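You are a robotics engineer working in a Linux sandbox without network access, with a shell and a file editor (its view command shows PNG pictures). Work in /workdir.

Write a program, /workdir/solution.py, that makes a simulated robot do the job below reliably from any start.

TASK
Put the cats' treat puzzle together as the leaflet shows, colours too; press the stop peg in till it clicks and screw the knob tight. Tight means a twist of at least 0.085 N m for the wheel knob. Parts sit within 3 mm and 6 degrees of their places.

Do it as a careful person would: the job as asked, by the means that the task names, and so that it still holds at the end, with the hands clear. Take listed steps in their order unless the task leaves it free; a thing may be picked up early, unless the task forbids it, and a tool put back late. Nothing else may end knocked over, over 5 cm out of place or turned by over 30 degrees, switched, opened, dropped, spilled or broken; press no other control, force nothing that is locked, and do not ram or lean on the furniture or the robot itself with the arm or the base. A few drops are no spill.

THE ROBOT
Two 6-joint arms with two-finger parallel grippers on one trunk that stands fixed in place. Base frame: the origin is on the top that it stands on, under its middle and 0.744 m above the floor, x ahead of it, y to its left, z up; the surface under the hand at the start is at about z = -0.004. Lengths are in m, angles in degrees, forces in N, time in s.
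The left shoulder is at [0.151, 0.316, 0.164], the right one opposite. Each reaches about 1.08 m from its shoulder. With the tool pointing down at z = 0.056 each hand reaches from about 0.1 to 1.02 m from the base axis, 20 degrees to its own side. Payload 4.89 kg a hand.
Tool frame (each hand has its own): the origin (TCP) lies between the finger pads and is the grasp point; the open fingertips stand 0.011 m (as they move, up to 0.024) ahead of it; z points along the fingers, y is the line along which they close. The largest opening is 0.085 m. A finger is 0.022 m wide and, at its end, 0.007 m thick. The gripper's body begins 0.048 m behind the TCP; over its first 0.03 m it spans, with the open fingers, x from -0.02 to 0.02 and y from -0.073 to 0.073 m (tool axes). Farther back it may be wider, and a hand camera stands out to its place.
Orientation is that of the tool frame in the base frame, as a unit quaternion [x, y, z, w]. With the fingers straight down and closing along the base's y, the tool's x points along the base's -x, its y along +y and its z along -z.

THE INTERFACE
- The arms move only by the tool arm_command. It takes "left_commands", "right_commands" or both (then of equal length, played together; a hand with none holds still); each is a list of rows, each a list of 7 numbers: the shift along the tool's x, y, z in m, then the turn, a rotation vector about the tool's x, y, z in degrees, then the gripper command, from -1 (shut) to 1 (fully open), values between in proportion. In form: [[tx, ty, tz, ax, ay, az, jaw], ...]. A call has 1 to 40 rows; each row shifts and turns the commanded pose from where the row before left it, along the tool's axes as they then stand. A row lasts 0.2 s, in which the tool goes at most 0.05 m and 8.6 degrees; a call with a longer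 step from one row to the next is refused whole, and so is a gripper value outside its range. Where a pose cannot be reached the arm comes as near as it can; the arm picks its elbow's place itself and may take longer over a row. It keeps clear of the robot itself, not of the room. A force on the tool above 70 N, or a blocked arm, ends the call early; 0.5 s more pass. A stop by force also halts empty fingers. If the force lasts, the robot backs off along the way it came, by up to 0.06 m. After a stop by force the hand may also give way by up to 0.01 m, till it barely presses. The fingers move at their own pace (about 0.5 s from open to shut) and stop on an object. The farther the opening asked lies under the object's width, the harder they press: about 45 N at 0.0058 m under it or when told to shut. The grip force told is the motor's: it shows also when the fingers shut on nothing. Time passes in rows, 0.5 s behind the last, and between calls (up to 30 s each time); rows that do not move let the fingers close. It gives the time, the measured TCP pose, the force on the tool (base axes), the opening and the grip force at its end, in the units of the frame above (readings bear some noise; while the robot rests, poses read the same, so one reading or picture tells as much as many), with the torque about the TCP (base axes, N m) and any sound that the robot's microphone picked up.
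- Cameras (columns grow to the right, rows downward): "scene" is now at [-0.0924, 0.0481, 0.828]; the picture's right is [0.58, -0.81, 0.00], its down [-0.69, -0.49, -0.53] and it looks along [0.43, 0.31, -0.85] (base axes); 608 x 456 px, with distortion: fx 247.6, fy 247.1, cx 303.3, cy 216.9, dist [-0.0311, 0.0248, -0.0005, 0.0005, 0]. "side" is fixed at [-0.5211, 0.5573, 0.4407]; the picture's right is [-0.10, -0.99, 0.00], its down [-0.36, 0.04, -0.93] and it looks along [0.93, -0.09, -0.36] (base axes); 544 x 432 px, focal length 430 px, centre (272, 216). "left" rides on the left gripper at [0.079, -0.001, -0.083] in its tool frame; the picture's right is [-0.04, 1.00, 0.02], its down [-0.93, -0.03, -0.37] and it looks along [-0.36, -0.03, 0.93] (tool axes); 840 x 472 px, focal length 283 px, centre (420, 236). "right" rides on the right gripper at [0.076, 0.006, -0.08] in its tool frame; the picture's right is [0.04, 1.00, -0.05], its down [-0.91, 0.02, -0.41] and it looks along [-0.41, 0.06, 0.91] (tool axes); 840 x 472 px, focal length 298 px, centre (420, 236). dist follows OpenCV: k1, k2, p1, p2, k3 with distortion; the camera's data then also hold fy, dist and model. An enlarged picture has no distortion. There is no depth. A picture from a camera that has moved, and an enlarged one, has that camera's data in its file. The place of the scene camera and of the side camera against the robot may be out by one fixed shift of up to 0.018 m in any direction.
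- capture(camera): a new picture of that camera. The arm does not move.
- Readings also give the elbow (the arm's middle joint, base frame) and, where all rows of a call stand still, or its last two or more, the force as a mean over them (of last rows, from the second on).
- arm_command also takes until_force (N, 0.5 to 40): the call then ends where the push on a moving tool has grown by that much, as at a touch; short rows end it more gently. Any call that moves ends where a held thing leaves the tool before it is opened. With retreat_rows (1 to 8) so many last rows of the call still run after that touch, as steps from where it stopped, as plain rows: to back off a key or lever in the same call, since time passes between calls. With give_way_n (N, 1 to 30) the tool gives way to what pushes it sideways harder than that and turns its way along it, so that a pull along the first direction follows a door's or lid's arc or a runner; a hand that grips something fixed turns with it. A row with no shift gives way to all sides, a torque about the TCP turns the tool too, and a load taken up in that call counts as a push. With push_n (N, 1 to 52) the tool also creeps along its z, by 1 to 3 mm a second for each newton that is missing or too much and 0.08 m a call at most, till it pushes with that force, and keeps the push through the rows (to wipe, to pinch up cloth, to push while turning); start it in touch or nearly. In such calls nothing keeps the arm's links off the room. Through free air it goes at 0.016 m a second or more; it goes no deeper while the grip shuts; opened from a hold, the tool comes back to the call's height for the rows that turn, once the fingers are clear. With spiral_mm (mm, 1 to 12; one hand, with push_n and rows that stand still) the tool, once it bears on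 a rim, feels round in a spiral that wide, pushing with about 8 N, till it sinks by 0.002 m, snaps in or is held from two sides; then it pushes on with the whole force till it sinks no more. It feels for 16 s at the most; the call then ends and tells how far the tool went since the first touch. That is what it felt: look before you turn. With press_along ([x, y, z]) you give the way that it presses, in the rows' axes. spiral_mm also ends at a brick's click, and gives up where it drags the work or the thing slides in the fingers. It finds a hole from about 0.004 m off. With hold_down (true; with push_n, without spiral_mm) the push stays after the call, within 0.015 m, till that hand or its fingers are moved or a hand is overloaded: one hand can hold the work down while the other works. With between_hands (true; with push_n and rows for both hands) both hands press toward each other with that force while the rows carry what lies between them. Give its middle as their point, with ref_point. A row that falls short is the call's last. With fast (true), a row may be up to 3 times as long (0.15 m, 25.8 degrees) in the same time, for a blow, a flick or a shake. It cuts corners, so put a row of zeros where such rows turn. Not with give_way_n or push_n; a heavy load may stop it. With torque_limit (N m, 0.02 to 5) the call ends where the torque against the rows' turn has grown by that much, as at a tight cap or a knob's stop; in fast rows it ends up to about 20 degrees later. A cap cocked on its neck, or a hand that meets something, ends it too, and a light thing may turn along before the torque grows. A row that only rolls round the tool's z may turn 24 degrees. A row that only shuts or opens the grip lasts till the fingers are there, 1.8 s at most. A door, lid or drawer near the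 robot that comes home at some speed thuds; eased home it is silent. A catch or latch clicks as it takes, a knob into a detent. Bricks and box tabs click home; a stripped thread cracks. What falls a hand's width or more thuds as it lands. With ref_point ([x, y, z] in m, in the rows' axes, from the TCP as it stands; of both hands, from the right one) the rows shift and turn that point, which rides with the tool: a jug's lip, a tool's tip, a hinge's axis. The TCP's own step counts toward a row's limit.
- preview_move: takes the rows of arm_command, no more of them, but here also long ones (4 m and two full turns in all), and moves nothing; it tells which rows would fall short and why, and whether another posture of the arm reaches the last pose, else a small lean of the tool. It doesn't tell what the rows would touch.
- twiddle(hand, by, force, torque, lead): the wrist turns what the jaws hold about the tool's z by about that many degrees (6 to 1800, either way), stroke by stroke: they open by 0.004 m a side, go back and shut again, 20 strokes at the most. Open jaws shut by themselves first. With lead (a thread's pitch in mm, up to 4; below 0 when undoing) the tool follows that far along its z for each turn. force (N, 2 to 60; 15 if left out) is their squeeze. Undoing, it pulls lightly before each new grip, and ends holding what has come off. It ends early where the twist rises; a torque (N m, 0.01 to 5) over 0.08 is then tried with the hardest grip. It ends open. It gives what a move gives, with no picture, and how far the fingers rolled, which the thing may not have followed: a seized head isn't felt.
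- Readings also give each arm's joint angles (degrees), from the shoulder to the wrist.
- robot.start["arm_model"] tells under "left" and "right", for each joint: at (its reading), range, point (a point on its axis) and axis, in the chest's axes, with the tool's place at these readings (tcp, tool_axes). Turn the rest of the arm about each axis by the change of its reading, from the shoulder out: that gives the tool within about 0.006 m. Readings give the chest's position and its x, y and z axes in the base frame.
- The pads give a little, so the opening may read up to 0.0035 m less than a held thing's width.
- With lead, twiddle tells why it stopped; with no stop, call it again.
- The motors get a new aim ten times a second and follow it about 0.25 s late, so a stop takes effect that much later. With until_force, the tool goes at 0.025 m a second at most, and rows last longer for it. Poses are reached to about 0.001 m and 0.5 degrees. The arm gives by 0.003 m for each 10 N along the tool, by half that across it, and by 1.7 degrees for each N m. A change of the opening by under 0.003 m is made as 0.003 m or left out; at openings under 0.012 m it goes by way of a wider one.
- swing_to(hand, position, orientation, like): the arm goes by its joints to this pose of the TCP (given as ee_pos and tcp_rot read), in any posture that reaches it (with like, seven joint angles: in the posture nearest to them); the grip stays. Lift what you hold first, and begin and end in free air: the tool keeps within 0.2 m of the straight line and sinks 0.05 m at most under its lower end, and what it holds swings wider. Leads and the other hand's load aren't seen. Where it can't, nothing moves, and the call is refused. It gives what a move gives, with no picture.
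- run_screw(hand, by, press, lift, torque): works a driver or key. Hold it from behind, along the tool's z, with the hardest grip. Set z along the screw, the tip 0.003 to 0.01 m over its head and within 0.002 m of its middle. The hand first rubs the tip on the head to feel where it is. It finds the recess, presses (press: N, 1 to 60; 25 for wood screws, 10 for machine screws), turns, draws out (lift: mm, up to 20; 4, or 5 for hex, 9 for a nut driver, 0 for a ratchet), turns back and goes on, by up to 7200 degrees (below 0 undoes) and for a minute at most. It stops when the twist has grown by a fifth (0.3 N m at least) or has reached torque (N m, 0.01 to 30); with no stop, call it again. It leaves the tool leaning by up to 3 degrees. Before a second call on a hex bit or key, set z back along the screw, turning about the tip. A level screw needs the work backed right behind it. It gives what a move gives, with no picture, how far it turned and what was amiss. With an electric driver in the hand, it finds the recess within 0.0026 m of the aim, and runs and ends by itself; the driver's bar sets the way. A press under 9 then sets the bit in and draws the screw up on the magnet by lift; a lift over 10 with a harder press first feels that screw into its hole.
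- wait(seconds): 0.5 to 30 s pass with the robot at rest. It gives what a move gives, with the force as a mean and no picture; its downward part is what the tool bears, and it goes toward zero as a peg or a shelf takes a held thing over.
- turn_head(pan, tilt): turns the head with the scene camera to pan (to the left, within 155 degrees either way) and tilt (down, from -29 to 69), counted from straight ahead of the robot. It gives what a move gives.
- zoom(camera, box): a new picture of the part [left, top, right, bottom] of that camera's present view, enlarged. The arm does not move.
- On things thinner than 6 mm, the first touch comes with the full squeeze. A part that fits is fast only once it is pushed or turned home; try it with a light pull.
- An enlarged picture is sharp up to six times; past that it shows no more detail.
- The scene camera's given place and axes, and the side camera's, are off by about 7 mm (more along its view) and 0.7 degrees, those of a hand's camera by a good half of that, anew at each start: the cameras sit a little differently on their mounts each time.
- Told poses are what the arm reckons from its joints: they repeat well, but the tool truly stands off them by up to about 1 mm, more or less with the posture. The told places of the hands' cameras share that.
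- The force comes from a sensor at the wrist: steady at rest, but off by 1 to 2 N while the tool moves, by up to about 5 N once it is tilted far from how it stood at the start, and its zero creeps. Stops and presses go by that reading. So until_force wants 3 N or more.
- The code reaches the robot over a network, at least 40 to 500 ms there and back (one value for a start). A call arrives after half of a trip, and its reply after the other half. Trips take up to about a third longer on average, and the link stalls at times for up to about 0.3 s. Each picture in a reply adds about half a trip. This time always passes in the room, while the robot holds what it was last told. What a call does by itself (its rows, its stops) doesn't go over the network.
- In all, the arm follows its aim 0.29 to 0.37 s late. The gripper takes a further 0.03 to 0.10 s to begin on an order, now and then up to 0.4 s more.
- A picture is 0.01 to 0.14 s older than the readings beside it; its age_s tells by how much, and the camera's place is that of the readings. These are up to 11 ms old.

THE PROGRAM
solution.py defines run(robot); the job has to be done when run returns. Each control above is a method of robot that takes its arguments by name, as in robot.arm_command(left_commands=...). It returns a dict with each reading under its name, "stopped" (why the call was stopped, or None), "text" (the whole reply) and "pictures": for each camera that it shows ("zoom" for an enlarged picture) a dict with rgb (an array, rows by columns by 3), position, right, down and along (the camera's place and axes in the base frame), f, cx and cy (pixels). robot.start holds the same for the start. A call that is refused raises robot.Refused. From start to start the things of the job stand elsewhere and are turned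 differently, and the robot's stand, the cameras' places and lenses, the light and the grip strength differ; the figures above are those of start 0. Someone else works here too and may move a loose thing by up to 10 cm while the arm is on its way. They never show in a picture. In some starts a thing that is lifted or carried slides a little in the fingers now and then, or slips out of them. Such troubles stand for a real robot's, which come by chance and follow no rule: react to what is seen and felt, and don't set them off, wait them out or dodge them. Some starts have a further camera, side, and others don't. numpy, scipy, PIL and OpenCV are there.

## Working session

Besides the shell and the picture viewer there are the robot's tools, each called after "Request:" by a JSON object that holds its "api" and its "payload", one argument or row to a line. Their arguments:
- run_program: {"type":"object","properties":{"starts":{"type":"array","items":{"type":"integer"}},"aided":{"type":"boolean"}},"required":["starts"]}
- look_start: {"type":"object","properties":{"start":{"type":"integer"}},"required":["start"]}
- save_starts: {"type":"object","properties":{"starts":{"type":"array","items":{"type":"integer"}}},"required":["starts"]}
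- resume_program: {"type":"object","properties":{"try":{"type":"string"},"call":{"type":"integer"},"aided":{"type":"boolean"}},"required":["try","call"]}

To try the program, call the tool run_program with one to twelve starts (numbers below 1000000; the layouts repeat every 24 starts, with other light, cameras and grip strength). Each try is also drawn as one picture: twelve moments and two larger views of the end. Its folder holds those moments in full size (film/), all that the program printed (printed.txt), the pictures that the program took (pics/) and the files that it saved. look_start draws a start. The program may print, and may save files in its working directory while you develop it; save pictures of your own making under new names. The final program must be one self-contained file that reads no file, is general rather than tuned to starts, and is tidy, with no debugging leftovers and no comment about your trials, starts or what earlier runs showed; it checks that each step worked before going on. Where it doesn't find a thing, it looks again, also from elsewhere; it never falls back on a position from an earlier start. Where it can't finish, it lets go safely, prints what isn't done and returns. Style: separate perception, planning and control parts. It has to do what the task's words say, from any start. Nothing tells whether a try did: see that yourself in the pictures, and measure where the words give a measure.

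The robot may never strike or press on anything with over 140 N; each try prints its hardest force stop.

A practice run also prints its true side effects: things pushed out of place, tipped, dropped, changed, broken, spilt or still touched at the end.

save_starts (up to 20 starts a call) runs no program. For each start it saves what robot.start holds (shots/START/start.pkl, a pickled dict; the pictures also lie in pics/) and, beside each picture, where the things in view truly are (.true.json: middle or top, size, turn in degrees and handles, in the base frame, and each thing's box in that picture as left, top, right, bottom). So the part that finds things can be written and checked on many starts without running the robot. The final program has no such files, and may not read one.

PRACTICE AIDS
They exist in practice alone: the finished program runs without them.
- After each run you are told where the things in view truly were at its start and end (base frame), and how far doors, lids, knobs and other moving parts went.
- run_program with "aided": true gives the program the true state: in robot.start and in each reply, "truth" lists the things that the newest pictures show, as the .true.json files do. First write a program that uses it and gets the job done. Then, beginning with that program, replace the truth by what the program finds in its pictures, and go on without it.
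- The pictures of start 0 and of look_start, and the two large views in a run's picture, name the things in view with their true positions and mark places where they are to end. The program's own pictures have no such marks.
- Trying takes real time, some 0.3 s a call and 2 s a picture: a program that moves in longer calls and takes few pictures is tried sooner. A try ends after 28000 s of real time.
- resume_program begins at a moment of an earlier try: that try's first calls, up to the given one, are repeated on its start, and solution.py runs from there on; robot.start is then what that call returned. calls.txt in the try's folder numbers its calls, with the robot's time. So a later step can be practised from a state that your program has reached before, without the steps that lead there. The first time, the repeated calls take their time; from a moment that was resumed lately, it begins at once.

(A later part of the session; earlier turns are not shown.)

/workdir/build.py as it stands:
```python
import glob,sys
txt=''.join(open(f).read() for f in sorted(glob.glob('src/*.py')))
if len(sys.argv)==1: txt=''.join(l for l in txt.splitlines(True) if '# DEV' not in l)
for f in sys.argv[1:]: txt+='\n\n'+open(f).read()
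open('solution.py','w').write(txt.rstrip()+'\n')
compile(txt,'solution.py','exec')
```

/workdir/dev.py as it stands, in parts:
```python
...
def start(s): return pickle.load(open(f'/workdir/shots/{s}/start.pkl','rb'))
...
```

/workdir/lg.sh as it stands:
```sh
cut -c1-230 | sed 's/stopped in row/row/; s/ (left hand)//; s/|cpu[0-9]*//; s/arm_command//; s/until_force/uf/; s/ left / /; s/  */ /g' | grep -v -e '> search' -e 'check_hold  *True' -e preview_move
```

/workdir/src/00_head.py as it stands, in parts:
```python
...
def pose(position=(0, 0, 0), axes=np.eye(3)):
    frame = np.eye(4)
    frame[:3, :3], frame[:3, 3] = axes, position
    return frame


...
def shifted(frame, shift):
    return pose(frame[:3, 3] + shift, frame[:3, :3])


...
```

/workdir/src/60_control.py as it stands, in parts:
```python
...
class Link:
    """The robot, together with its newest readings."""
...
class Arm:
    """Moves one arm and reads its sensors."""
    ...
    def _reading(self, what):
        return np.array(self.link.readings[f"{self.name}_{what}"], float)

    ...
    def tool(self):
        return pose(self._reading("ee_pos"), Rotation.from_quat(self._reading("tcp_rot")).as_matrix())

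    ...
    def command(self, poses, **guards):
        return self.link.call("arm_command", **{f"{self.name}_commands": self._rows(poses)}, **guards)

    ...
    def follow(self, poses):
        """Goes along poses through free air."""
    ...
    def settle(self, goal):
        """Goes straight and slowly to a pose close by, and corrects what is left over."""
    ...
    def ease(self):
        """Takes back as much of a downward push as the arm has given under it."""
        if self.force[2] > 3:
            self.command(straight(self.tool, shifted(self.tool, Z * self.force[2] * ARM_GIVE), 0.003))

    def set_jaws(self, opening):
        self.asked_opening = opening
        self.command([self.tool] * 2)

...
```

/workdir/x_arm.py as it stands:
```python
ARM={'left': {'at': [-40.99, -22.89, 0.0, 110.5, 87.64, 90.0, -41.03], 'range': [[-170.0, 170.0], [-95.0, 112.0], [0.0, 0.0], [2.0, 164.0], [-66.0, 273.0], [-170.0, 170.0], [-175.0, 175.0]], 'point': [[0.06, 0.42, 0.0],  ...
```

Request:
{"api": "run_program", "payload": {
  "starts": [71,72,73,74,75,76,77,78,79,80,81,82],
  "aided": true
}}

```text
start 71: the program ran to its end; ended at 882 s after 563 calls; force stops 0; side effects: none; picture: runs/035_start71/film.png
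truly, at the start (base frame, m): puzzle board middle [0.38, 0.338, 0.024], turned -147.0 degrees; yellow slider middle [0.166, 0.215, 0.014], turned 52.0 degrees; treat cup middle [0.506, 0.49, 0.013], turned -133.0 degrees; yellow dome middle [0.562, 0.551, 0.015], turned -173.0 degrees; blue slider middle [0.045, 0.107, 0.014], turned 33.0 degrees; treat cup middle [0.437, 0.636, 0.013], turned -107.0 degrees; blue dome middle [0.106, 0.305, 0.015], turned -167.0 degrees; red slider middle [0.287, 0.544, 0.014], turned -26.0 degrees; treat cup middle [0.522, 0.702, 0.013], turned -136.0 degrees; red dome middle [0.165, 0.018, 0.015], turned -145.0 degrees; treat wheel middle [0.225, 0.074, 0.007], turned -116.0 degrees; stop peg middle [0.6, 0.751, 0.013], turned -130.0 degrees; wheel knob middle [0.078, -0.044, 0.007], turned -125.0 degrees; puzzle leaflet middle [0.578, 0.142, 0.125], turned -121.0 degrees
truly, at the end (base frame, m): puzzle board middle [0.379, 0.339, 0.024], turned -148.0 degrees; yellow slider middle [0.429, 0.425, 0.039], turned 34.0 degrees; treat cup middle [0.382, 0.29, 0.026], turned -157.0 degrees; yellow dome middle [0.436, 0.325, 0.049], turned 159.0 degrees; blue slider middle [0.389, 0.4, 0.039], turned 32.0 degrees; treat cup middle [0.437, 0.325, 0.026], turned -150.0 degrees; blue dome middle [0.382, 0.29, 0.049], turned 167.0 degrees; red slider middle [0.349, 0.375, 0.039], turned -147.0 degrees; treat cup middle [0.492, 0.36, 0.026], turned -179.0 degrees; red dome middle [0.492, 0.36, 0.049], turned 8.0 degrees; treat wheel middle [0.322, 0.253, 0.031], turned -147.0 degrees; stop peg middle [0.306, 0.347, 0.026], turned -147.0 degrees; wheel knob middle [0.322, 0.253, 0.048], turned 0.0 degrees; puzzle leaflet middle [0.578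, 0.142, 0.125], turned -121.0 degrees
black knob: the black knob has moved
The puzzle is together.

start 72: the program ran to its end; ended at 1026 s after 565 calls; force stops 0; side effects: none; picture: runs/035_start72/film.png
truly, at the start (base frame, m): puzzle board middle [0.391, 0.407, 0.024], turned -124.0 degrees; blue slider middle [0.18, 0.08, 0.014], turned -177.0 degrees; treat cup middle [0.265, 0.048, 0.011], turned -135.0 degrees; blue dome middle [0.41, 0.684, 0.014], turned -142.0 degrees; yellow slider middle [0.087, 0.276, 0.014], turned -127.0 degrees; treat cup middle [0.668, 0.463, 0.011], turned -104.0 degrees; yellow dome middle [0.698, 0.601, 0.014], turned -134.0 degrees; red slider middle [0.209, 0.256, 0.014], turned -126.0 degrees; treat cup middle [0.453, 0.752, 0.011], turned -126.0 degrees; red dome middle [0.69, 0.765, 0.014], turned -118.0 degrees; treat wheel middle [0.306, 0.181, 0.005], turned -123.0 degrees; stop peg middle [0.516, 0.568, 0.011], turned -106.0 degrees; wheel knob middle [0.044, 0.181, 0.005], turned 173.0 degrees; puzzle leaflet middle [0.56, 0.138, 0.123], turned -141.0 degrees
truly, at the end (base frame, m): puzzle board middle [0.389, 0.407, 0.024], turned -124.0 degrees; blue slider middle [0.402, 0.519, 0.041], turned -124.0 degrees; treat cup middle [0.455, 0.42, 0.026], turned -109.0 degrees; blue dome middle [0.455, 0.419, 0.053], turned -177.0 degrees; yellow slider middle [0.372, 0.475, 0.041], turned -125.0 degrees; treat cup middle [0.496, 0.48, 0.026], turned -108.0 degrees; yellow dome middle [0.414, 0.358, 0.053], turned -153.0 degrees; red slider middle [0.342, 0.432, 0.041], turned -124.0 degrees; treat cup middle [0.414, 0.358, 0.026], turned -163.0 degrees; red dome middle [0.496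, 0.48, 0.053], turned -137.0 degrees; treat wheel middle [0.368, 0.292, 0.032], turned -123.0 degrees; stop peg middle [0.309, 0.383, 0.026], turned -84.0 degrees; wheel knob middle [0.368, 0.292, 0.051], turned 137.0 degrees; puzzle leaflet middle [0.56, 0.138, 0.123], turned -141.0 degrees
steel cup: the steel cup is not where it was
green wheel: the green wheel sits off its place
green wheel: the green wheel slid in the fingers
The puzzle is together.

start 73: the program ran to its end; ended at 796 s after 473 calls; force stops 0; side effects: none; picture: runs/035_start73/film.png
truly, at the start (base frame, m): puzzle board middle [0.458, 0.379, 0.023], turned -132.0 degrees; yellow slider middle [0.589, 0.58, 0.013], turned 30.0 degrees; treat cup middle [0.682, 0.596, 0.011], turned -87.0 degrees; yellow dome middle [0.696, 0.691, 0.013], turned -131.0 degrees; blue slider middle [0.482, 0.618, 0.013], turned -58.0 degrees; treat cup middle [0.111, 0.202, 0.011], turned -177.0 degrees; blue dome middle [0.213, 0.225, 0.013], turned -150.0 degrees; red slider middle [0.094, 0.287, 0.013], turned -169.0 degrees; treat cup middle [0.542, 0.714, 0.011], turned -94.0 degrees; red dome middle [0.722, 0.502, 0.013], turned -108.0 degrees; treat wheel middle [0.295, 0.158, 0.004], turned -149.0 degrees; stop peg middle [0.184, 0.136, 0.011], turned -119.0 degrees; wheel knob middle [0.114, 0.062, 0.004], turned -132.0 degrees; puzzle leaflet middle [0.702, 0.188, 0.127], turned -126.0 degrees
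truly, at the end (base frame, m): puzzle board middle [0.456, 0.379, 0.023], turned -133.0 degrees; yellow slider middle [0.484, 0.488, 0.04], turned 49.0 degrees; treat cup middle [0.573, 0.436, 0.025], turned -102.0 degrees; yellow dome middle [0.522, 0.382, 0.052], turned -144.0 degrees; blue slider middle [0.449, 0.449, 0.04], turned -131.0 degrees; treat cup middle [0.473, 0.327, 0.025], turned -116.0 degrees; blue dome middle [0.473, 0.328, 0.052], turned -134.0 degrees; red slider middle [0.412, 0.409, 0.04], turned -133.0 degrees; treat cup middle [0.523, 0.381, 0.025], turned -122.0 degrees; red dome middle [0.572, 0.436, 0.052], turned -60.0 degrees; treat wheel middle [0.419, 0.268, 0.032], turned -133.0 degrees; stop peg middle [0.374, 0.367, 0.025], turned -35.0 degrees; wheel knob middle [0.419, 0.268, 0.051], turned -157.0 degrees
The puzzle is together.

start 74: the program ran to its end; ended at 995 s after 519 calls; force stops 0; side effects: none; picture: runs/035_start74/film.png
truly, at the start (base frame, m): puzzle board middle [0.42, 0.414, 0.022], turned -129.0 degrees; blue slider middle [0.212, 0.456, 0.011], turned -179.0 degrees; treat cup middle [0.644, 0.579, 0.009], turned -177.0 degrees; blue dome middle [0.627, 0.515, 0.012], turned -111.0 degrees; yellow slider middle [0.045, 0.182, 0.011], turned 172.0 degrees; treat cup middle [0.457, 0.713, 0.009], turned -108.0 degrees; yellow dome middle [0.383, 0.645, 0.012], turned -118.0 degrees; red slider middle [0.161, 0.351, 0.011], turned -158.0 degrees; treat cup middle [0.537, 0.634, 0.009], turned -132.0 degrees; red dome middle [0.722, 0.641, 0.012], turned -113.0 degrees; treat wheel middle [0.287, 0.166, 0.003], turned -81.0 degrees; stop peg middle [0.204, 0.067, 0.009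], turned -147.0 degrees; wheel knob middle [0.02, 0.109, 0.003], turned -159.0 degrees; puzzle leaflet middle [0.72, 0.299, 0.118], turned -123.0 degrees
truly, at the end (base frame, m): puzzle board middle [0.418, 0.415, 0.022], turned -130.0 degrees; blue slider middle [0.442, 0.525, 0.039], turned -132.0 degrees; treat cup middle [0.437, 0.364, 0.024], turned 158.0 degrees; blue dome middle [0.484, 0.42, 0.051], turned -121.0 degrees; yellow slider middle [0.408, 0.484, 0.039], turned -130.0 degrees; treat cup middle [0.532, 0.476, 0.024], turned -133.0 degrees; yellow dome middle [0.437, 0.364, 0.051], turned -173.0 degrees; red slider middle [0.374, 0.443, 0.039], turned -130.0 degrees; treat cup middle [0.484, 0.42, 0.024], turned -155.0 degrees; red dome middle [0.532, 0.477, 0.051], turned -121.0 degrees; treat wheel middle [0.386, 0.302, 0.03], turned -131.0 degrees; stop peg middle [0.336, 0.399, 0.024], turned -45.0 degrees; wheel knob middle [0.385, 0.302, 0.049], turned 78.0 degrees
yellow slider: the yellow slider slid in the fingers
The puzzle is together.

start 75: the program ran to its end; ended at 928 s after 544 calls; force stops 0; side effects: none; picture: runs/035_start75/film.png
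truly, at the start (base frame, m): puzzle board middle [0.359, 0.333, 0.025], turned -127.0 degrees; blue slider middle [0.36, 0.662, 0.015], turned 146.0 degrees; treat cup middle [0.585, 0.653, 0.013], turned -159.0 degrees; blue dome middle [0.194, 0.123, 0.015], turned -120.0 degrees; yellow slider middle [0.026, 0.194, 0.015], turned -148.0 degrees; treat cup middle [0.567, 0.465, 0.013], turned -127.0 degrees; yellow dome middle [0.308, 0.571, 0.015], turned -145.0 degrees; red slider middle [0.167, 0.211, 0.015], turned -32.0 degrees; treat cup middle [0.517, 0.671, 0.013], turned -125.0 degrees; red dome middle [0.427, 0.609, 0.015], turned -137.0 degrees; treat wheel middle [0.277, 0.119, 0.007], turned -138.0 degrees; stop peg middle [0.111, 0.16, 0.013], turned -165.0 degrees; wheel knob middle [0.066, 0.068, 0.006], turned -87.0 degrees; puzzle leaflet middle [0.571, 0.122, 0.132], turned -139.0 degrees
truly, at the end (base frame, m): puzzle board middle [0.356, 0.333, 0.025], turned -128.0 degrees; blue slider middle [0.374, 0.442, 0.042], turned 54.0 degrees; treat cup middle [0.377, 0.284, 0.027], turned 147.0 degrees; blue dome middle [0.421, 0.341, 0.054], turned -68.0 degrees; yellow slider middle [0.342, 0.401, 0.042], turned -127.0 degrees; treat cup middle [0.466, 0.399, 0.027], turned -120.0 degrees; yellow dome middle [0.376, 0.284, 0.054], turned 147.0 degrees; red slider middle [0.31, 0.36, 0.042], turned 53.0 degrees; treat cup middle [0.421, 0.341, 0.027], turned -163.0 degrees; red dome middle [0.465, 0.399, 0.054], turned -157.0 degrees; treat wheel middle [0.328, 0.22, 0.034], turned -128.0 degrees; stop peg middle [0.275, 0.314, 0.028], turned -58.0 degrees; wheel knob middle [0.328, 0.221, 0.053], turned 90.0 degrees; puzzle leaflet middle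 [0.571, 0.122, 0.132], turned -139.0 degrees
steel cup: the steel cup is not where it was
black knob: the black knob is not where it was
The puzzle is together.

start 76: the program ran to its end; ended at 937 s after 591 calls; force stops 0; side effects: none; picture: runs/035_start76/film.png
truly, at the start (base frame, m): puzzle board middle [0.39, 0.313, 0.02], turned -126.0 degrees; blue slider middle [0.436, 0.684, 0.011], turned -75.0 degrees; treat cup middle [0.38, 0.532, 0.009], turned -107.0 degrees; blue dome middle [0.608, 0.474, 0.012], turned -106.0 degrees; yellow slider middle [0.149, 0.027, 0.011], turned -134.0 degrees; treat cup middle [0.177, 0.299, 0.009], turned -113.0 degrees; yellow dome middle [0.581, 0.623, 0.012], turned -117.0 degrees; red slider middle [0.18, 0.142, 0.011], turned -29.0 degrees; treat cup middle [0.48, 0.767, 0.009], turned -151.0 degrees; red dome middle [0.586, 0.771, 0.012], turned -132.0 degrees; treat wheel middle [0.29, 0.138, 0.004], turned -142.0 degrees; stop peg middle [0.107, 0.171, 0.009], turned -96.0 degrees; wheel knob middle [0.014, 0.168, 0.003], turned -156.0 degrees; puzzle leaflet middle [0.699, 0.24, 0.133], turned -118.0 degrees
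truly, at the end (base frame, m): puzzle board middle [0.388, 0.313, 0.02], turned -127.0 degrees; blue slider middle [0.405, 0.414, 0.036], turned -124.0 degrees; treat cup middle [0.408, 0.27, 0.022], turned -159.0 degrees; blue dome middle [0.447, 0.322, 0.046], turned -117.0 degrees; yellow slider middle [0.375, 0.375, 0.036], turned 56.0 degrees; treat cup middle [0.447, 0.322, 0.022], turned -178.0 degrees; yellow dome middle [0.407, 0.269, 0.046], turned -154.0 degrees; red slider middle [0.347, 0.337, 0.036], turned 54.0 degrees; treat cup middle [0.487, 0.374, 0.022], turned 156.0 degrees; red dome middle [0.487, 0.375, 0.046], turned -169.0 degrees; treat wheel middle [0.365, 0.211, 0.028], turned -127.0 degrees; stop peg middle [0.316, 0.295, 0.023], turned 8.0 degrees; wheel knob middle [0.365, 0.211, 0.045], turned -19.0 degrees
black knob: the black knob has moved
The puzzle is together.

start 77: the program ran to its end; ended at 1007 s after 581 calls; force stops 1, the hardest at 124 N; side effects: none; picture: runs/035_start77/film.png
truly, at the start (base frame, m): puzzle board middle [0.298, 0.266, 0.02], turned -133.0 degrees; red slider middle [0.416, 0.44, 0.011], turned 172.0 degrees; treat cup middle [0.229, 0.38, 0.009], turned -93.0 degrees; red dome middle [0.614, 0.485, 0.011], turned -141.0 degrees; yellow slider middle [-0.097, 0.132, 0.011], turned 177.0 degrees; treat cup middle [0.375, 0.525, 0.009], turned -129.0 degrees; yellow dome middle [0.464, 0.55, 0.011], turned -86.0 degrees; blue slider middle [0.136, 0.008, 0.011], turned 88.0 degrees; treat cup middle [0.107, 0.268, 0.009], turned -151.0 degrees; blue dome middle [0.538, 0.383, 0.011], turned -95.0 degrees; treat wheel middle [0.228, -0.031, 0.003], turned -133.0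 degrees; stop peg middle [0.031, 0.081, 0.009], turned -150.0 degrees; wheel knob middle [0.009, -0.103, 0.003], turned -134.0 degrees; puzzle leaflet middle [0.538, 0.136, 0.121], turned -138.0 degrees
truly, at the end (base frame, m): puzzle board middle [0.296, 0.265, 0.02], turned -134.0 degrees; red slider middle [0.324, 0.362, 0.035], turned 45.0 degrees; treat cup middle [0.4, 0.313, 0.022], turned -152.0 degrees; red dome middle [0.355, 0.266, 0.046], turned -154.0 degrees; yellow slider middle [0.291, 0.328, 0.035], turned -135.0 degrees; treat cup middle [0.355, 0.267, 0.022], turned -172.0 degrees; yellow dome middle [0.309, 0.219, 0.046], turned -128.0 degrees; blue slider middle [0.258, 0.295, 0.035], turned -134.0 degrees; treat cup middle [0.309, 0.219, 0.022], turned -105.0 degrees; blue dome middle [0.4, 0.313, 0.046], turned -108.0 degrees; treat wheel middle [0.259, 0.167, 0.028], turned -132.0 degrees; stop peg middle [0.222, 0.256, 0.023], turned 45.0 degrees; wheel knob middle [0.259, 0.167, 0.045], turned 88.0 degrees; puzzle leaflet middle [0.538, 0.136, 0.121], turned -138.0 degrees
black stop peg: the stop peg does not click home
black knob: the black knob does not go in
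The puzzle is together.

start 78: the program ran to its end; ended at 911 s after 516 calls; force stops 0; side effects: none; picture: runs/035_start78/film.png
truly, at the start (base frame, m): puzzle board middle [0.359, 0.313, 0.023], turned -122.0 degrees; blue slider middle [0.18, 0.18, 0.014], turned -119.0 degrees; treat cup middle [0.426, 0.616, 0.012], turned -170.0 degrees; blue dome middle [0.545, 0.488, 0.014], turned -138.0 degrees; yellow slider middle [0.07, 0.097, 0.014], turned -140.0 degrees; treat cup middle [0.572, 0.792, 0.012], turned -130.0 degrees; yellow dome middle [0.276, 0.58, 0.014], turned -154.0 degrees; red slider middle [0.054, 0.233, 0.014], turned -100.0 degrees; treat cup middle [0.525, 0.601, 0.012], turned -155.0 degrees; red dome middle [0.478, 0.55, 0.014], turned -114.0 degrees; treat wheel middle [0.254, 0.103, 0.006], turned -121.0 degrees; stop peg middle [0.091, 0.181, 0.012], turned -157.0 degrees; wheel knob middle [0.185, 0.064, 0.005], turned -105.0 degrees; puzzle leaflet middle [0.587, 0.154, 0.13], turned -128.0 degrees
truly, at the end (base frame, m): puzzle board middle [0.357, 0.313, 0.023], turned -123.0 degrees; blue slider middle [0.367, 0.419, 0.04], turned -122.0 degrees; treat cup middle [0.419, 0.326, 0.026], turned 158.0 degrees; blue dome middle [0.419, 0.326, 0.051], turned -156.0 degrees; yellow slider middle [0.34, 0.377, 0.04], turned -123.0 degrees; treat cup middle [0.457, 0.385, 0.026], turned -173.0 degrees; yellow dome middle [0.381, 0.268, 0.051], turned 144.0 degrees; red slider middle [0.312, 0.335, 0.04], turned -123.0 degrees; treat cup middle [0.381, 0.268, 0.026], turned 159.0 degrees; red dome middle [0.457, 0.385, 0.051], turned -133.0 degrees; treat wheel middle [0.34, 0.204, 0.032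], turned -123.0 degrees; stop peg middle [0.282, 0.288, 0.026], turned -180.0 degrees; wheel knob middle [0.34, 0.204, 0.05], turned 81.0 degrees; puzzle leaflet middle [0.587, 0.154, 0.13], turned -128.0 degrees
red slider: the red slider is not where it was
red slider: the red slider slid in the fingers
The puzzle is together.

start 79: the program ran to its end; ended at 999 s after 517 calls; force stops 1, the hardest at 70 N; side effects: none; picture: runs/035_start79/film.png
truly, at the start (base frame, m): puzzle board middle [0.252, 0.257, 0.024], turned -126.0 degrees; blue slider middle [0.519, 0.53, 0.015], turned 44.0 degrees; treat cup middle [-0.025, 0.108, 0.013], turned -100.0 degrees; blue dome middle [0.349, 0.423, 0.015], turned -126.0 degrees; yellow slider middle [0.297, 0.554, 0.015], turned 16.0 degrees; treat cup middle [0.031, -0.121, 0.013], turned -159.0 degrees; yellow dome middle [0.478, 0.391, 0.015], turned -140.0 degrees; red slider middle [0.404, 0.486, 0.015], turned 5.0 degrees; treat cup middle [0.095, 0.067, 0.013], turned -105.0 degrees; red dome middle [0.396, 0.58, 0.015], turned -150.0 degrees; treat wheel middle [0.156, -0.043, 0.007], turned -124.0 degrees; wheel knob middle [0.045, -0.21, 0.007], turned -106.0 degrees; puzzle leaflet middle [0.457, -0.026, 0.142], turned -141.0 degrees
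truly, at the end (base frame, m): puzzle board middle [0.25, 0.258, 0.024], turned -127.0 degrees; blue slider middle [0.265, 0.36, 0.04], turned 54.0 degrees; treat cup middle [0.351, 0.32, 0.026], turned 27.0 degrees; blue dome middle [0.311, 0.267, 0.051], turned -162.0 degrees; yellow slider middle [0.236, 0.321, 0.04], turned -127.0 degrees; treat cup middle [0.27, 0.212, 0.026], turned -150.0 degrees; yellow dome middle [0.269, 0.212, 0.051], turned -177.0 degrees; red slider middle [0.208, 0.282, 0.04], turned -127.0 degrees; treat cup middle [0.311, 0.266, 0.026], turned -21.0 degrees; red dome middle [0.351, 0.32, 0.051], turned 174.0 degrees; treat wheel middle [0.226, 0.153, 0.032], turned -127.0 degrees; stop peg middle [0.176, 0.238, 0.027], turned -83.0 degrees; wheel knob middle [0.226, 0.153, 0.049], turned -42.0 degrees
green wheel: the green wheel has moved
The puzzle is together.

start 80: the program ran to its end; ended at 894 s after 543 calls; force stops 0; side effects: none; picture: runs/035_start80/film.png
truly, at the start (base frame, m): puzzle board middle [0.405, 0.387, 0.02], turned -129.0 degrees; red slider middle [0.4, 0.681, 0.009], turned 19.0 degrees; treat cup middle [0.299, 0.571, 0.007], turned -143.0 degrees; red dome middle [0.576, 0.848, 0.01], turned -89.0 degrees; yellow slider middle [0.11, 0.304, 0.009], turned -158.0 degrees; treat cup middle [0.146, 0.203, 0.007], turned -79.0 degrees; yellow dome middle [0.592, 0.654, 0.01], turned -129.0 degrees; blue slider middle [0.254, 0.215, 0.009], turned -132.0 degrees; treat cup middle [0.518, 0.676, 0.007], turned -136.0 degrees; blue dome middle [0.543, 0.595, 0.01], turned -124.0 degrees; treat wheel middle [0.326, 0.161, 0.001], turned -135.0 degrees; stop peg middle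 [0.187, 0.161, 0.007], turned -119.0 degrees; wheel knob middle [0.088, 0.055, 0.0], turned -136.0 degrees; puzzle leaflet middle [0.579, 0.181, 0.127], turned -130.0 degrees
truly, at the end (base frame, m): puzzle board middle [0.402, 0.388, 0.02], turned -130.0 degrees; red slider middle [0.426, 0.499, 0.037], turned 49.0 degrees; treat cup middle [0.47, 0.393, 0.022], turned 177.0 degrees; red dome middle [0.47, 0.393, 0.049], turned -115.0 degrees; yellow slider middle [0.392, 0.458, 0.037], turned -130.0 degrees; treat cup middle [0.421, 0.336, 0.022], turned -14.0 degrees; yellow dome middle [0.421, 0.336, 0.049], turned -154.0 degrees; blue slider middle [0.356, 0.417, 0.037], turned -130.0 degrees; treat cup middle [0.518, 0.45, 0.022], turned -161.0 degrees; blue dome middle [0.519, 0.45, 0.049], turned -134.0 degrees; treat wheel middle [0.367, 0.274, 0.028], turned -131.0 degrees; stop peg middle [0.318, 0.372, 0.022], turned 164.0 degrees; wheel knob middle [0.367, 0.273, 0.048], turned -153.0 degrees; puzzle leaflet middle [0.579, 0.181, 0.127], turned -130.0 degrees
blue slider: the blue slider is not where it was
black stop peg: the left arm stopped short: stopped in row 17 (left hand): the held thing left the tool; the commanded pose is now the measured one
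black stop peg: the black stop peg slipped out of the fingers
The puzzle is together.

start 81: the program ran to its end; ended at 852 s after 480 calls; force stops 0; side effects: none; picture: runs/035_start81/film.png
truly, at the start (base frame, m): puzzle board middle [0.466, 0.305, 0.023], turned -115.0 degrees; blue slider middle [0.554, 0.691, 0.014], turned 93.0 degrees; treat cup middle [0.609, 0.477, 0.012], turned -152.0 degrees; blue dome middle [0.101, 0.108, 0.014], turned -103.0 degrees; yellow slider middle [0.603, 0.636, 0.014], turned 41.0 degrees; treat cup middle [0.497, 0.608, 0.012], turned -179.0 degrees; yellow dome middle [0.427, 0.58, 0.014], turned -131.0 degrees; red slider middle [0.087, 0.26, 0.014], turned -146.0 degrees; treat cup middle [0.244, 0.174, 0.012], turned -161.0 degrees; red dome middle [0.645, 0.754, 0.014], turned -153.0 degrees; treat wheel middle [0.3, 0.123, 0.006], turned -171.0 degrees; stop peg middle [0.269, 0.036, 0.012], turned -155.0 degrees; wheel knob middle [0.171, 0.057, 0.005], turned -110.0 degrees; puzzle leaflet middle [0.658, 0.146, 0.135], turned -131.0 degrees
truly, at the end (base frame, m): puzzle board middle [0.484, 0.287, 0.023], turned -131.0 degrees; blue slider middle [0.508, 0.388, 0.039], turned 49.0 degrees; treat cup middle [0.547, 0.292, 0.025], turned -177.0 degrees; blue dome middle [0.547, 0.292, 0.05], turned -34.0 degrees; yellow slider middle [0.476, 0.351, 0.039], turned 50.0 degrees; treat cup middle [0.502, 0.239, 0.025], turned 128.0 degrees; yellow dome middle [0.502, 0.24, 0.05], turned 160.0 degrees; red slider middle [0.443, 0.313, 0.039], turned -129.0 degrees; treat cup middle [0.592, 0.343, 0.025], turned -142.0 degrees; red dome middle [0.592, 0.343, 0.05], turned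 149.0 degrees; treat wheel middle [0.453, 0.183, 0.031], turned -131.0 degrees; stop peg middle [0.408, 0.272, 0.026], turned -64.0 degrees; wheel knob middle [0.453, 0.183, 0.049], turned 72.0 degrees
The puzzle is together.

start 82: the program ran to its end; ended at 836 s after 551 calls; force stops 0; side effects: none; picture: runs/035_start82/film.png
truly, at the start (base frame, m): puzzle board middle [0.245, 0.055, 0.019], turned -90.0 degrees; red slider middle [0.048, -0.106, 0.01], turned -82.0 degrees; treat cup middle [0.268, 0.502, 0.008], turned -124.0 degrees; red dome middle [0.337, 0.256, 0.011], turned -136.0 degrees; blue slider middle [0.182, -0.189, 0.01], turned -79.0 degrees; treat cup middle [0.208, 0.307, 0.008], turned -101.0 degrees; blue dome middle [0.264, -0.183, 0.011], turned -72.0 degrees; yellow slider middle [0.105, 0.178, 0.01], turned -101.0 degrees; treat cup middle [0.211, 0.402, 0.008], turned -68.0 degrees; yellow dome middle [0.239, -0.252, 0.011], turned -132.0 degrees; treat wheel middle [0.35, -0.218, 0.003], turned -104.0 degrees; stop peg middle [0.364, 0.4, 0.008], turned -119.0 degrees; wheel knob middle [0.08, -0.292, 0.002], turned -92.0 degrees; puzzle leaflet middle [0.606, 0.056, 0.128], turned -90.0 degrees
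truly, at the end (base frame, m): puzzle board middle [0.245, 0.055, 0.019], turned -91.0 degrees; red slider middle [0.198, 0.146, 0.035], turned -89.0 degrees; treat cup middle [0.288, 0.163, 0.022], turned 160.0 degrees; red dome middle [0.287, 0.096, 0.046], turned -167.0 degrees; blue slider middle [0.197, 0.098, 0.035], turned -91.0 degrees; treat cup middle [0.287, 0.03, 0.022], turned -102.0 degrees; blue dome middle [0.287, 0.031, 0.046], turned -57.0 degrees; yellow slider middle [0.197, 0.051, 0.035], turned -91.0 degrees; treat cup middle [0.288, 0.097, 0.022], turned -98.0 degrees; yellow dome middle [0.288, 0.163, 0.046], turned -104.0 degrees; treat wheel middle [0.286, -0.043, 0.027], turned -91.0 degrees; stop peg middle [0.196, -0.003, 0.022], turned 129.0 degrees; wheel knob middle [0.286, -0.043, 0.044], turned -52.0 degrees
The puzzle is together.
```

```bash
cd /workdir && python3 judge.py 035 | grep '!!!\|MISS'; sed -n '/> press_home/,/check_seat black stop/p' runs/035_start77/log.txt | sh lg.sh | cut -c1-170; echo; grep -B3 'passed its' runs/035_start79/log.txt | sh lg.sh | cut -c1-170; cat ev.py | head -20; python3 ev.py 035_start81 2>&1 | head -20
```

```text
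[229|321s] > press_home black stop peg
[229|321s] > touch_top black stop peg
[237|326s] approach black stop peg tilt 8
[238|326s] track_board True err [-0.16 -0.43] 0.5 z -0.7
[242|334s] {'uf': 3.0} [0.2185, 0.2556, 0.0666] F [0.7, -0.2, 1.0] open 0.0 ['row 10: FORCE']
[243|336s] {'push_n': 20} [0.2209, 0.2553, 0.0651] F [0.4, 0.3, 21.0] open 0.0 []
[244|339s] {'push_n': 35} [0.2215, 0.2552, 0.0642] F [-0.5, -0.5, 36.2] open 0.0 []
[245|341s] {'push_n': 45} [0.2216, 0.2552, 0.064] F [-3.3, 0.2, 45.7] open 0.0 []
[246|344s] {'push_n': 52} [0.2217, 0.2552, 0.0639] F [-4.7, 0.7, 51.7] open 0.0 []
[249|348s] {'uf': 3.0} [0.2186, 0.2557, 0.0664] F [0.7, -0.4, 0.8] open 0.0 ['row 3: FORCE']
[250|350s] !! SETBACK the stop peg does not click home
[250|350s] > press_home black stop peg
[250|350s] > touch_top black stop peg
[258|353s] approach black stop peg tilt 8
[259|353s] track_board True err [-0.1 -0.61] 0.4 z -0.7
[263|360s] {'uf': 3.0} [0.219, 0.2564, 0.0664] F [0.8, -0.4, 0.8] open 0.0 ['row 9: FORCE']
[264|362s] {'push_n': 20} [0.2205, 0.2558, 0.0651] F [1.3, -1.6, 19.1] open 0.0 []
[265|365s] {'push_n': 35} [0.2212, 0.2553, 0.0642] F [-3.0, -0.1, 36.5] open 0.0 []
[266|367s] {'push_n': 45} [0.2216, 0.2554, 0.064] F [-4.9, 0.5, 42.9] open 0.0 []
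[267|370s] {'push_n': 52} [0.2206, 0.2551, 0.0609] F [0.0, -0.9, 1.6] open 0.0 ['heard: snap', 'row 8: the force on the tool passed its limit at 124 N (the readings are f
[269|373s] {'uf': 3.0} [0.2204, 0.2558, 0.0611] F [0.1, -0.2, 0.9] open 0.0 ['row 7: FORCE']
[271|375s] track_board True err [-0.08 -0.93] 0.4 z -0.7
[272|375s] inspect black stop peg True err [-0.57 -1.31 -0.62] yaw 0.0 tilt 2/0.0 sc 0.84
[272|375s] check_seat black stop peg off [-0.09 0.51 -0.02] -0.0

[248|405s] {'uf': 3.0} [0.1742, 0.2397, 0.0716] F [0.1, 0.2, 0.6] open 0.0 ['row 8: FORCE']
[249|408s] {'push_n': 20} [0.1766, 0.2383, 0.069] F [0.7, -0.8, 19.5] open 0.0 []
[250|411s] {'push_n': 35} [0.1767, 0.2383, 0.0687] F [-3.1, 1.8, 34.9] open 0.0 []
[251|413s] {'push_n': 45} [0.1764, 0.2384, 0.0658] F [-0.4, 0.1, 0.9] open 0.0 ['heard: snap', 'row 8: the force on the tool passed its limit at 70 N (the readings are fr
import pickle,sys,numpy as np,re,glob
def wrap(a,p=360): return (a+p/2)%p-p/2
def events(d,names=('puzzle board','treat wheel','puzzle leaflet')):
    L=pickle.load(open(d+'/looks.pkl','rb'));last={}
    marks=[(int(m.group(1)),m.group(2)) for m in re.finditer(r'\[(\d+)\|.*?\] > (.*)',open(d+'/log.txt').read())]
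    for l in L:
        for t in l['truth'] or []:
            if t['name'] not in names: continue
            if t['name'] in last:
                n,o=last[t['name']]
                dd=np.subtract(t['centre'],o['centre'])*1000;dy=wrap(t['yaw']-o['yaw'])
                if (np.linalg.norm(dd)>3.5 or abs(dy)>1.5) and abs(dd[2])<1.5:
                    print(d[5:],t['name'],n,'->',l['n'],dd[:2].round(),dy,[m for k,m in marks if k<=n][-1:]+[m for k,m in marks if n<k<l['n']][:3])
            last[t['name']]=l['n'],t
if __name__=='__main__':
    for d in sorted(glob.glob('runs/'+sys.argv[1]+'*')): events(d)
035_start81 puzzle board 418 -> 458 [ 18. -18.] -16.0 ['screw_tight black knob', 'touch_top black knob']
035_start81 treat wheel 418 -> 458 [-10. -13.] -15.0 ['screw_tight black knob', 'touch_top black knob']
```

```bash
cd /workdir && sed -n '/> insert black knob/,/check_seat black knob/p' runs/035_start81/log.txt | sh lg.sh | sed "s/'hand': 'left', //; s/, 'torque'.*1.0}//" | cut -c1-200; grep -h 'twiddle' runs/03[1-5]*/log.txt | grep -o "'stopped.*" | sed 's/[0-9.]\+/N/g' | sort | uniq -c; python3 ev.py 03[135] | grep board | cut -c1-130
```

```text
[399|482s] > insert black knob
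[403|491s] track_board black knob True err [0.73 1.14] -0.2 z 0.2
[404|491s] in hand: expected err [0.47 1.3 1.13] yaw 0.0 tilt 0/0.4 sc 1.00 | fit err [0.56 1.02 1. ] yaw 0.0 tilt 0/0.4 sc 0.95 True
[407|493s] track_board black knob True err [0.81 1.09] -0.1 z 0.2
[408|493s] in hand: expected err [0.34 0.42 0.4 ] yaw 0.0 tilt 1/0.3 sc 1.00 | fit err [0.44 0.62 0.62] yaw 0.0 tilt 1/0.4 sc 0.95 True
[410|497s] {'uf': 4} [0.4633, 0.1971, 0.0745] F [-0.5, 0.1, -3.0] open 0.0256 ['row 8: FORCE']
[412|499s] lower short 1.6
[413|531s] twiddle {'by': 360, 'force': 2.5 [0.4633, 0.1973, 0.0731] F [0.2, 0.4, -0.6] tq 0.01 open 0.0381 ['fingers rolled: 360.0']
[414|533s] > screw_tight black knob
[416|540s] approach black knob tilt 0
[417|540s] track_board True err [0.52 1.17] -0.3 z 0.2
[418|540s] inspect black knob True err [ 0.66 0.84 -0.85] yaw 0.0 tilt 0/0.0 sc 0.92
[421|604s] twiddle {'by': 900, 'force': 2.5 [0.463, 0.1974, 0.0702] F [-0.3, 0.8, -0.3] tq 0.00 open 0.0392 ['fingers rolled: 840.0']
[426|633s] twiddle {'by': 900, 'force': 2.5 [0.4573, 0.1824, 0.0699] F [0.1, -0.1, -0.3] tq -0.01 open 0.0384 ['fingers rolled: 8.0', 'stopped: the twist at the wrist rose 
[431|660s] twiddle {'by': 900, 'force': 2.5 [0.4566, 0.1824, 0.0698] F [-0.2, -0.4, -0.4] tq -0.01 open 0.0387 ['fingers rolled: 6.0', 'stopped: the twist at the wrist rose
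[436|692s] twiddle {'by': 900, 'force': 4 [0.4559, 0.1831, 0.0701] F [-0.1, -0.4, -0.3] tq 0.00 open 0.0381 ['fingers rolled: 60.0', 'stopped: the twist at the wrist rose 
[441|722s] twiddle {'by': 900, 'force': 4 [0.455, 0.184, 0.0698] F [0.0, -0.5, 0.6] tq -0.01 open 0.0384 ['fingers rolled: 64.0', 'stopped: the twist at the wrist rose to 
[446|784s] twiddle {'by': 900, 'force': 6 [0.4535, 0.1835, 0.068] F [0.1, 0.4, 0.8] tq -0.02 open 0.0387 ['fingers rolled: 403.0', 'stopped: the twist at the wrist rose to
[451|816s] twiddle {'by': 900, 'force': 9 [0.4531, 0.1845, 0.0671] F [0.2, 0.3, -0.5] tq -0.01 open 0.0384 ['fingers rolled: 204.0', 'stopped: the twist at t
[453|820s] {'torque_limit': 0.2} [0.453, 0.1845, 0.0673] F [1.0, 0.4, 0.0] tq 0.13 open 0.0256 ['row 4: the torque grew by the amount asked']
[455|823s] > touch_top black knob
[457|827s] approach black knob tilt 0
[458|827s] track_board False err [1.14 0.82] 0.4 z 0.2
[460|830s] approach black knob tilt 0
[461|830s] track_board True err [1.16 0.91] 0.4 z 0.2
[465|838s] {'uf': 3.0} [0.4538, 0.1837, 0.0813] F [-0.6, 0.4, 0.8] open 0.0 ['row 16: FORCE']
[467|840s] track_board True err [1.35 0.94] 0.4 z 0.2
[468|840s] inspect black knob True err [0.83 0.93 0.28] yaw 0.0 tilt 0/0.0 sc 0.95
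[468|840s] check_seat black knob off [ 0.05 -0.09 0.08] -0.0
    100 'stopped: the twist at the wrist rose to the torque asked for']
031_start37 puzzle board 444 -> 469 [ 2. -3.] -3.0 ['screw_tight black knob', 'touch_top black knob']
031_start40 puzzle board 460 -> 485 [ 3. -1.] -4.0 ['screw_tight black knob', 'touch_top black knob']
031_start41 puzzle board 444 -> 470 [-1. -3.] -2.0 ['screw_tight black knob', 'touch_top black knob']
033_start60 puzzle board 474 -> 494 [-5.  1.] -2.0 ['screw_tight black knob', 'touch_top black knob']
033_start63 puzzle board 479 -> 504 [-3. -3.] 0.0 ['screw_tight black knob', 'touch_top black knob']
033_start64 puzzle board 435 -> 465 [-4.  5.] -2.0 ['screw_tight black knob', 'touch_top black knob']
035_start81 puzzle board 418 -> 458 [ 18. -18.] -16.0 ['screw_tight black knob', 'touch_top black knob']
```

```bash
cd /workdir && grep 'approach black stop' runs/035_start77/log.txt | head -1; cat > x_test.py <<'E'
def run(robot):
    robot.start.setdefault('arm_model',ARM)
    link=Link(robot);arm=Arm(link,'left');arm.asked_opening=arm.opening
    arm.settle(arm.tool@pose(Z*0.072))
    arm.set_jaws(0.0)
    print(arm.tool[:3,3],arm.force,arm._reading('grip_force'))
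    for p in (20,35,45,52,52):
        r=arm.command([arm.tool]*8,push_n=p,press_along=(-arm.tool[2,:3]).tolist())
        print(p,arm.tool[:3,3],arm.force,(r['stopped'] or '')[:80],*re.findall('heard.*',r['text']))
        if link.clicks: break
    arm.ease();arm.set_jaws(0.03)
    arm.follow([shifted(arm.tool,Z*0.03)])
E
python3 build.py x_arm.py x_test.py
```

```text
[203|284s|cpu30]    approach black stop peg left tilt 15
```

Request:
{"api": "resume_program", "payload": {
  "try": "035_start77",
  "call": 229,
  "aided": true
}}

```text
start 77: the program ran to its end; ended at 336 s after 7 calls; force stops 0; side effects: none; picture: runs/036_start77/film.png
truly, at the start (base frame, m): puzzle board middle [0.298, 0.266, 0.02], turned -133.0 degrees; red slider middle [0.416, 0.44, 0.011], turned 172.0 degrees; treat cup middle [0.229, 0.38, 0.009], turned -93.0 degrees; red dome middle [0.614, 0.485, 0.011], turned -141.0 degrees; yellow slider middle [-0.097, 0.132, 0.011], turned 177.0 degrees; treat cup middle [0.375, 0.525, 0.009], turned -129.0 degrees; yellow dome middle [0.464, 0.55, 0.011], turned -86.0 degrees; blue slider middle [0.136, 0.008, 0.011], turned 88.0 degrees; treat cup middle [0.107, 0.268, 0.009], turned -151.0 degrees; blue dome middle [0.538, 0.383, 0.011], turned -95.0 degrees; treat wheel middle [0.228, -0.031, 0.003], turned -133.0 degrees; stop peg middle [0.031, 0.081, 0.009], turned -150.0 degrees; wheel knob middle [0.009, -0.103, 0.003], turned -134.0 degrees; puzzle leaflet middle [0.538, 0.136, 0.121], turned -138.0 degrees
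truly, at the end (base frame, m): puzzle board middle [0.3, 0.265, 0.02], turned -132.0 degrees; red slider middle [0.325, 0.362, 0.035], turned 45.0 degrees; treat cup middle [0.229, 0.38, 0.009], turned -93.0 degrees; red dome middle [0.614, 0.485, 0.011], turned -141.0 degrees; yellow slider middle [0.293, 0.328, 0.035], turned -134.0 degrees; treat cup middle [0.375, 0.525, 0.009], turned -129.0 degrees; yellow dome middle [0.464, 0.55, 0.011], turned -86.0 degrees; blue slider middle [0.26, 0.293, 0.035], turned -133.0 degrees; treat cup middle [0.107, 0.268, 0.009], turned -151.0 degrees; blue dome middle [0.538, 0.383, 0.011], turned -95.0 degrees; treat wheel middle [0.228, -0.031, 0.003], turned -133.0 degrees; stop peg middle [0.226, 0.254, 0.022], turned 47.0 degrees; wheel knob middle [0.009, -0.103, 0.003], turned -134.0 degrees; puzzle leaflet middle [0.538, 0.136, 0.121], turned -138.0 degrees
[0.2234 0.2521 0.0558] [ 0.8 -0.2  1.6] 79.2
20 [0.2234 0.2518 0.0553] [-1.4  2.8 19.5] 
35 [0.2235 0.2517 0.0501] [-8.   4.7 34. ]  heard: snap
```

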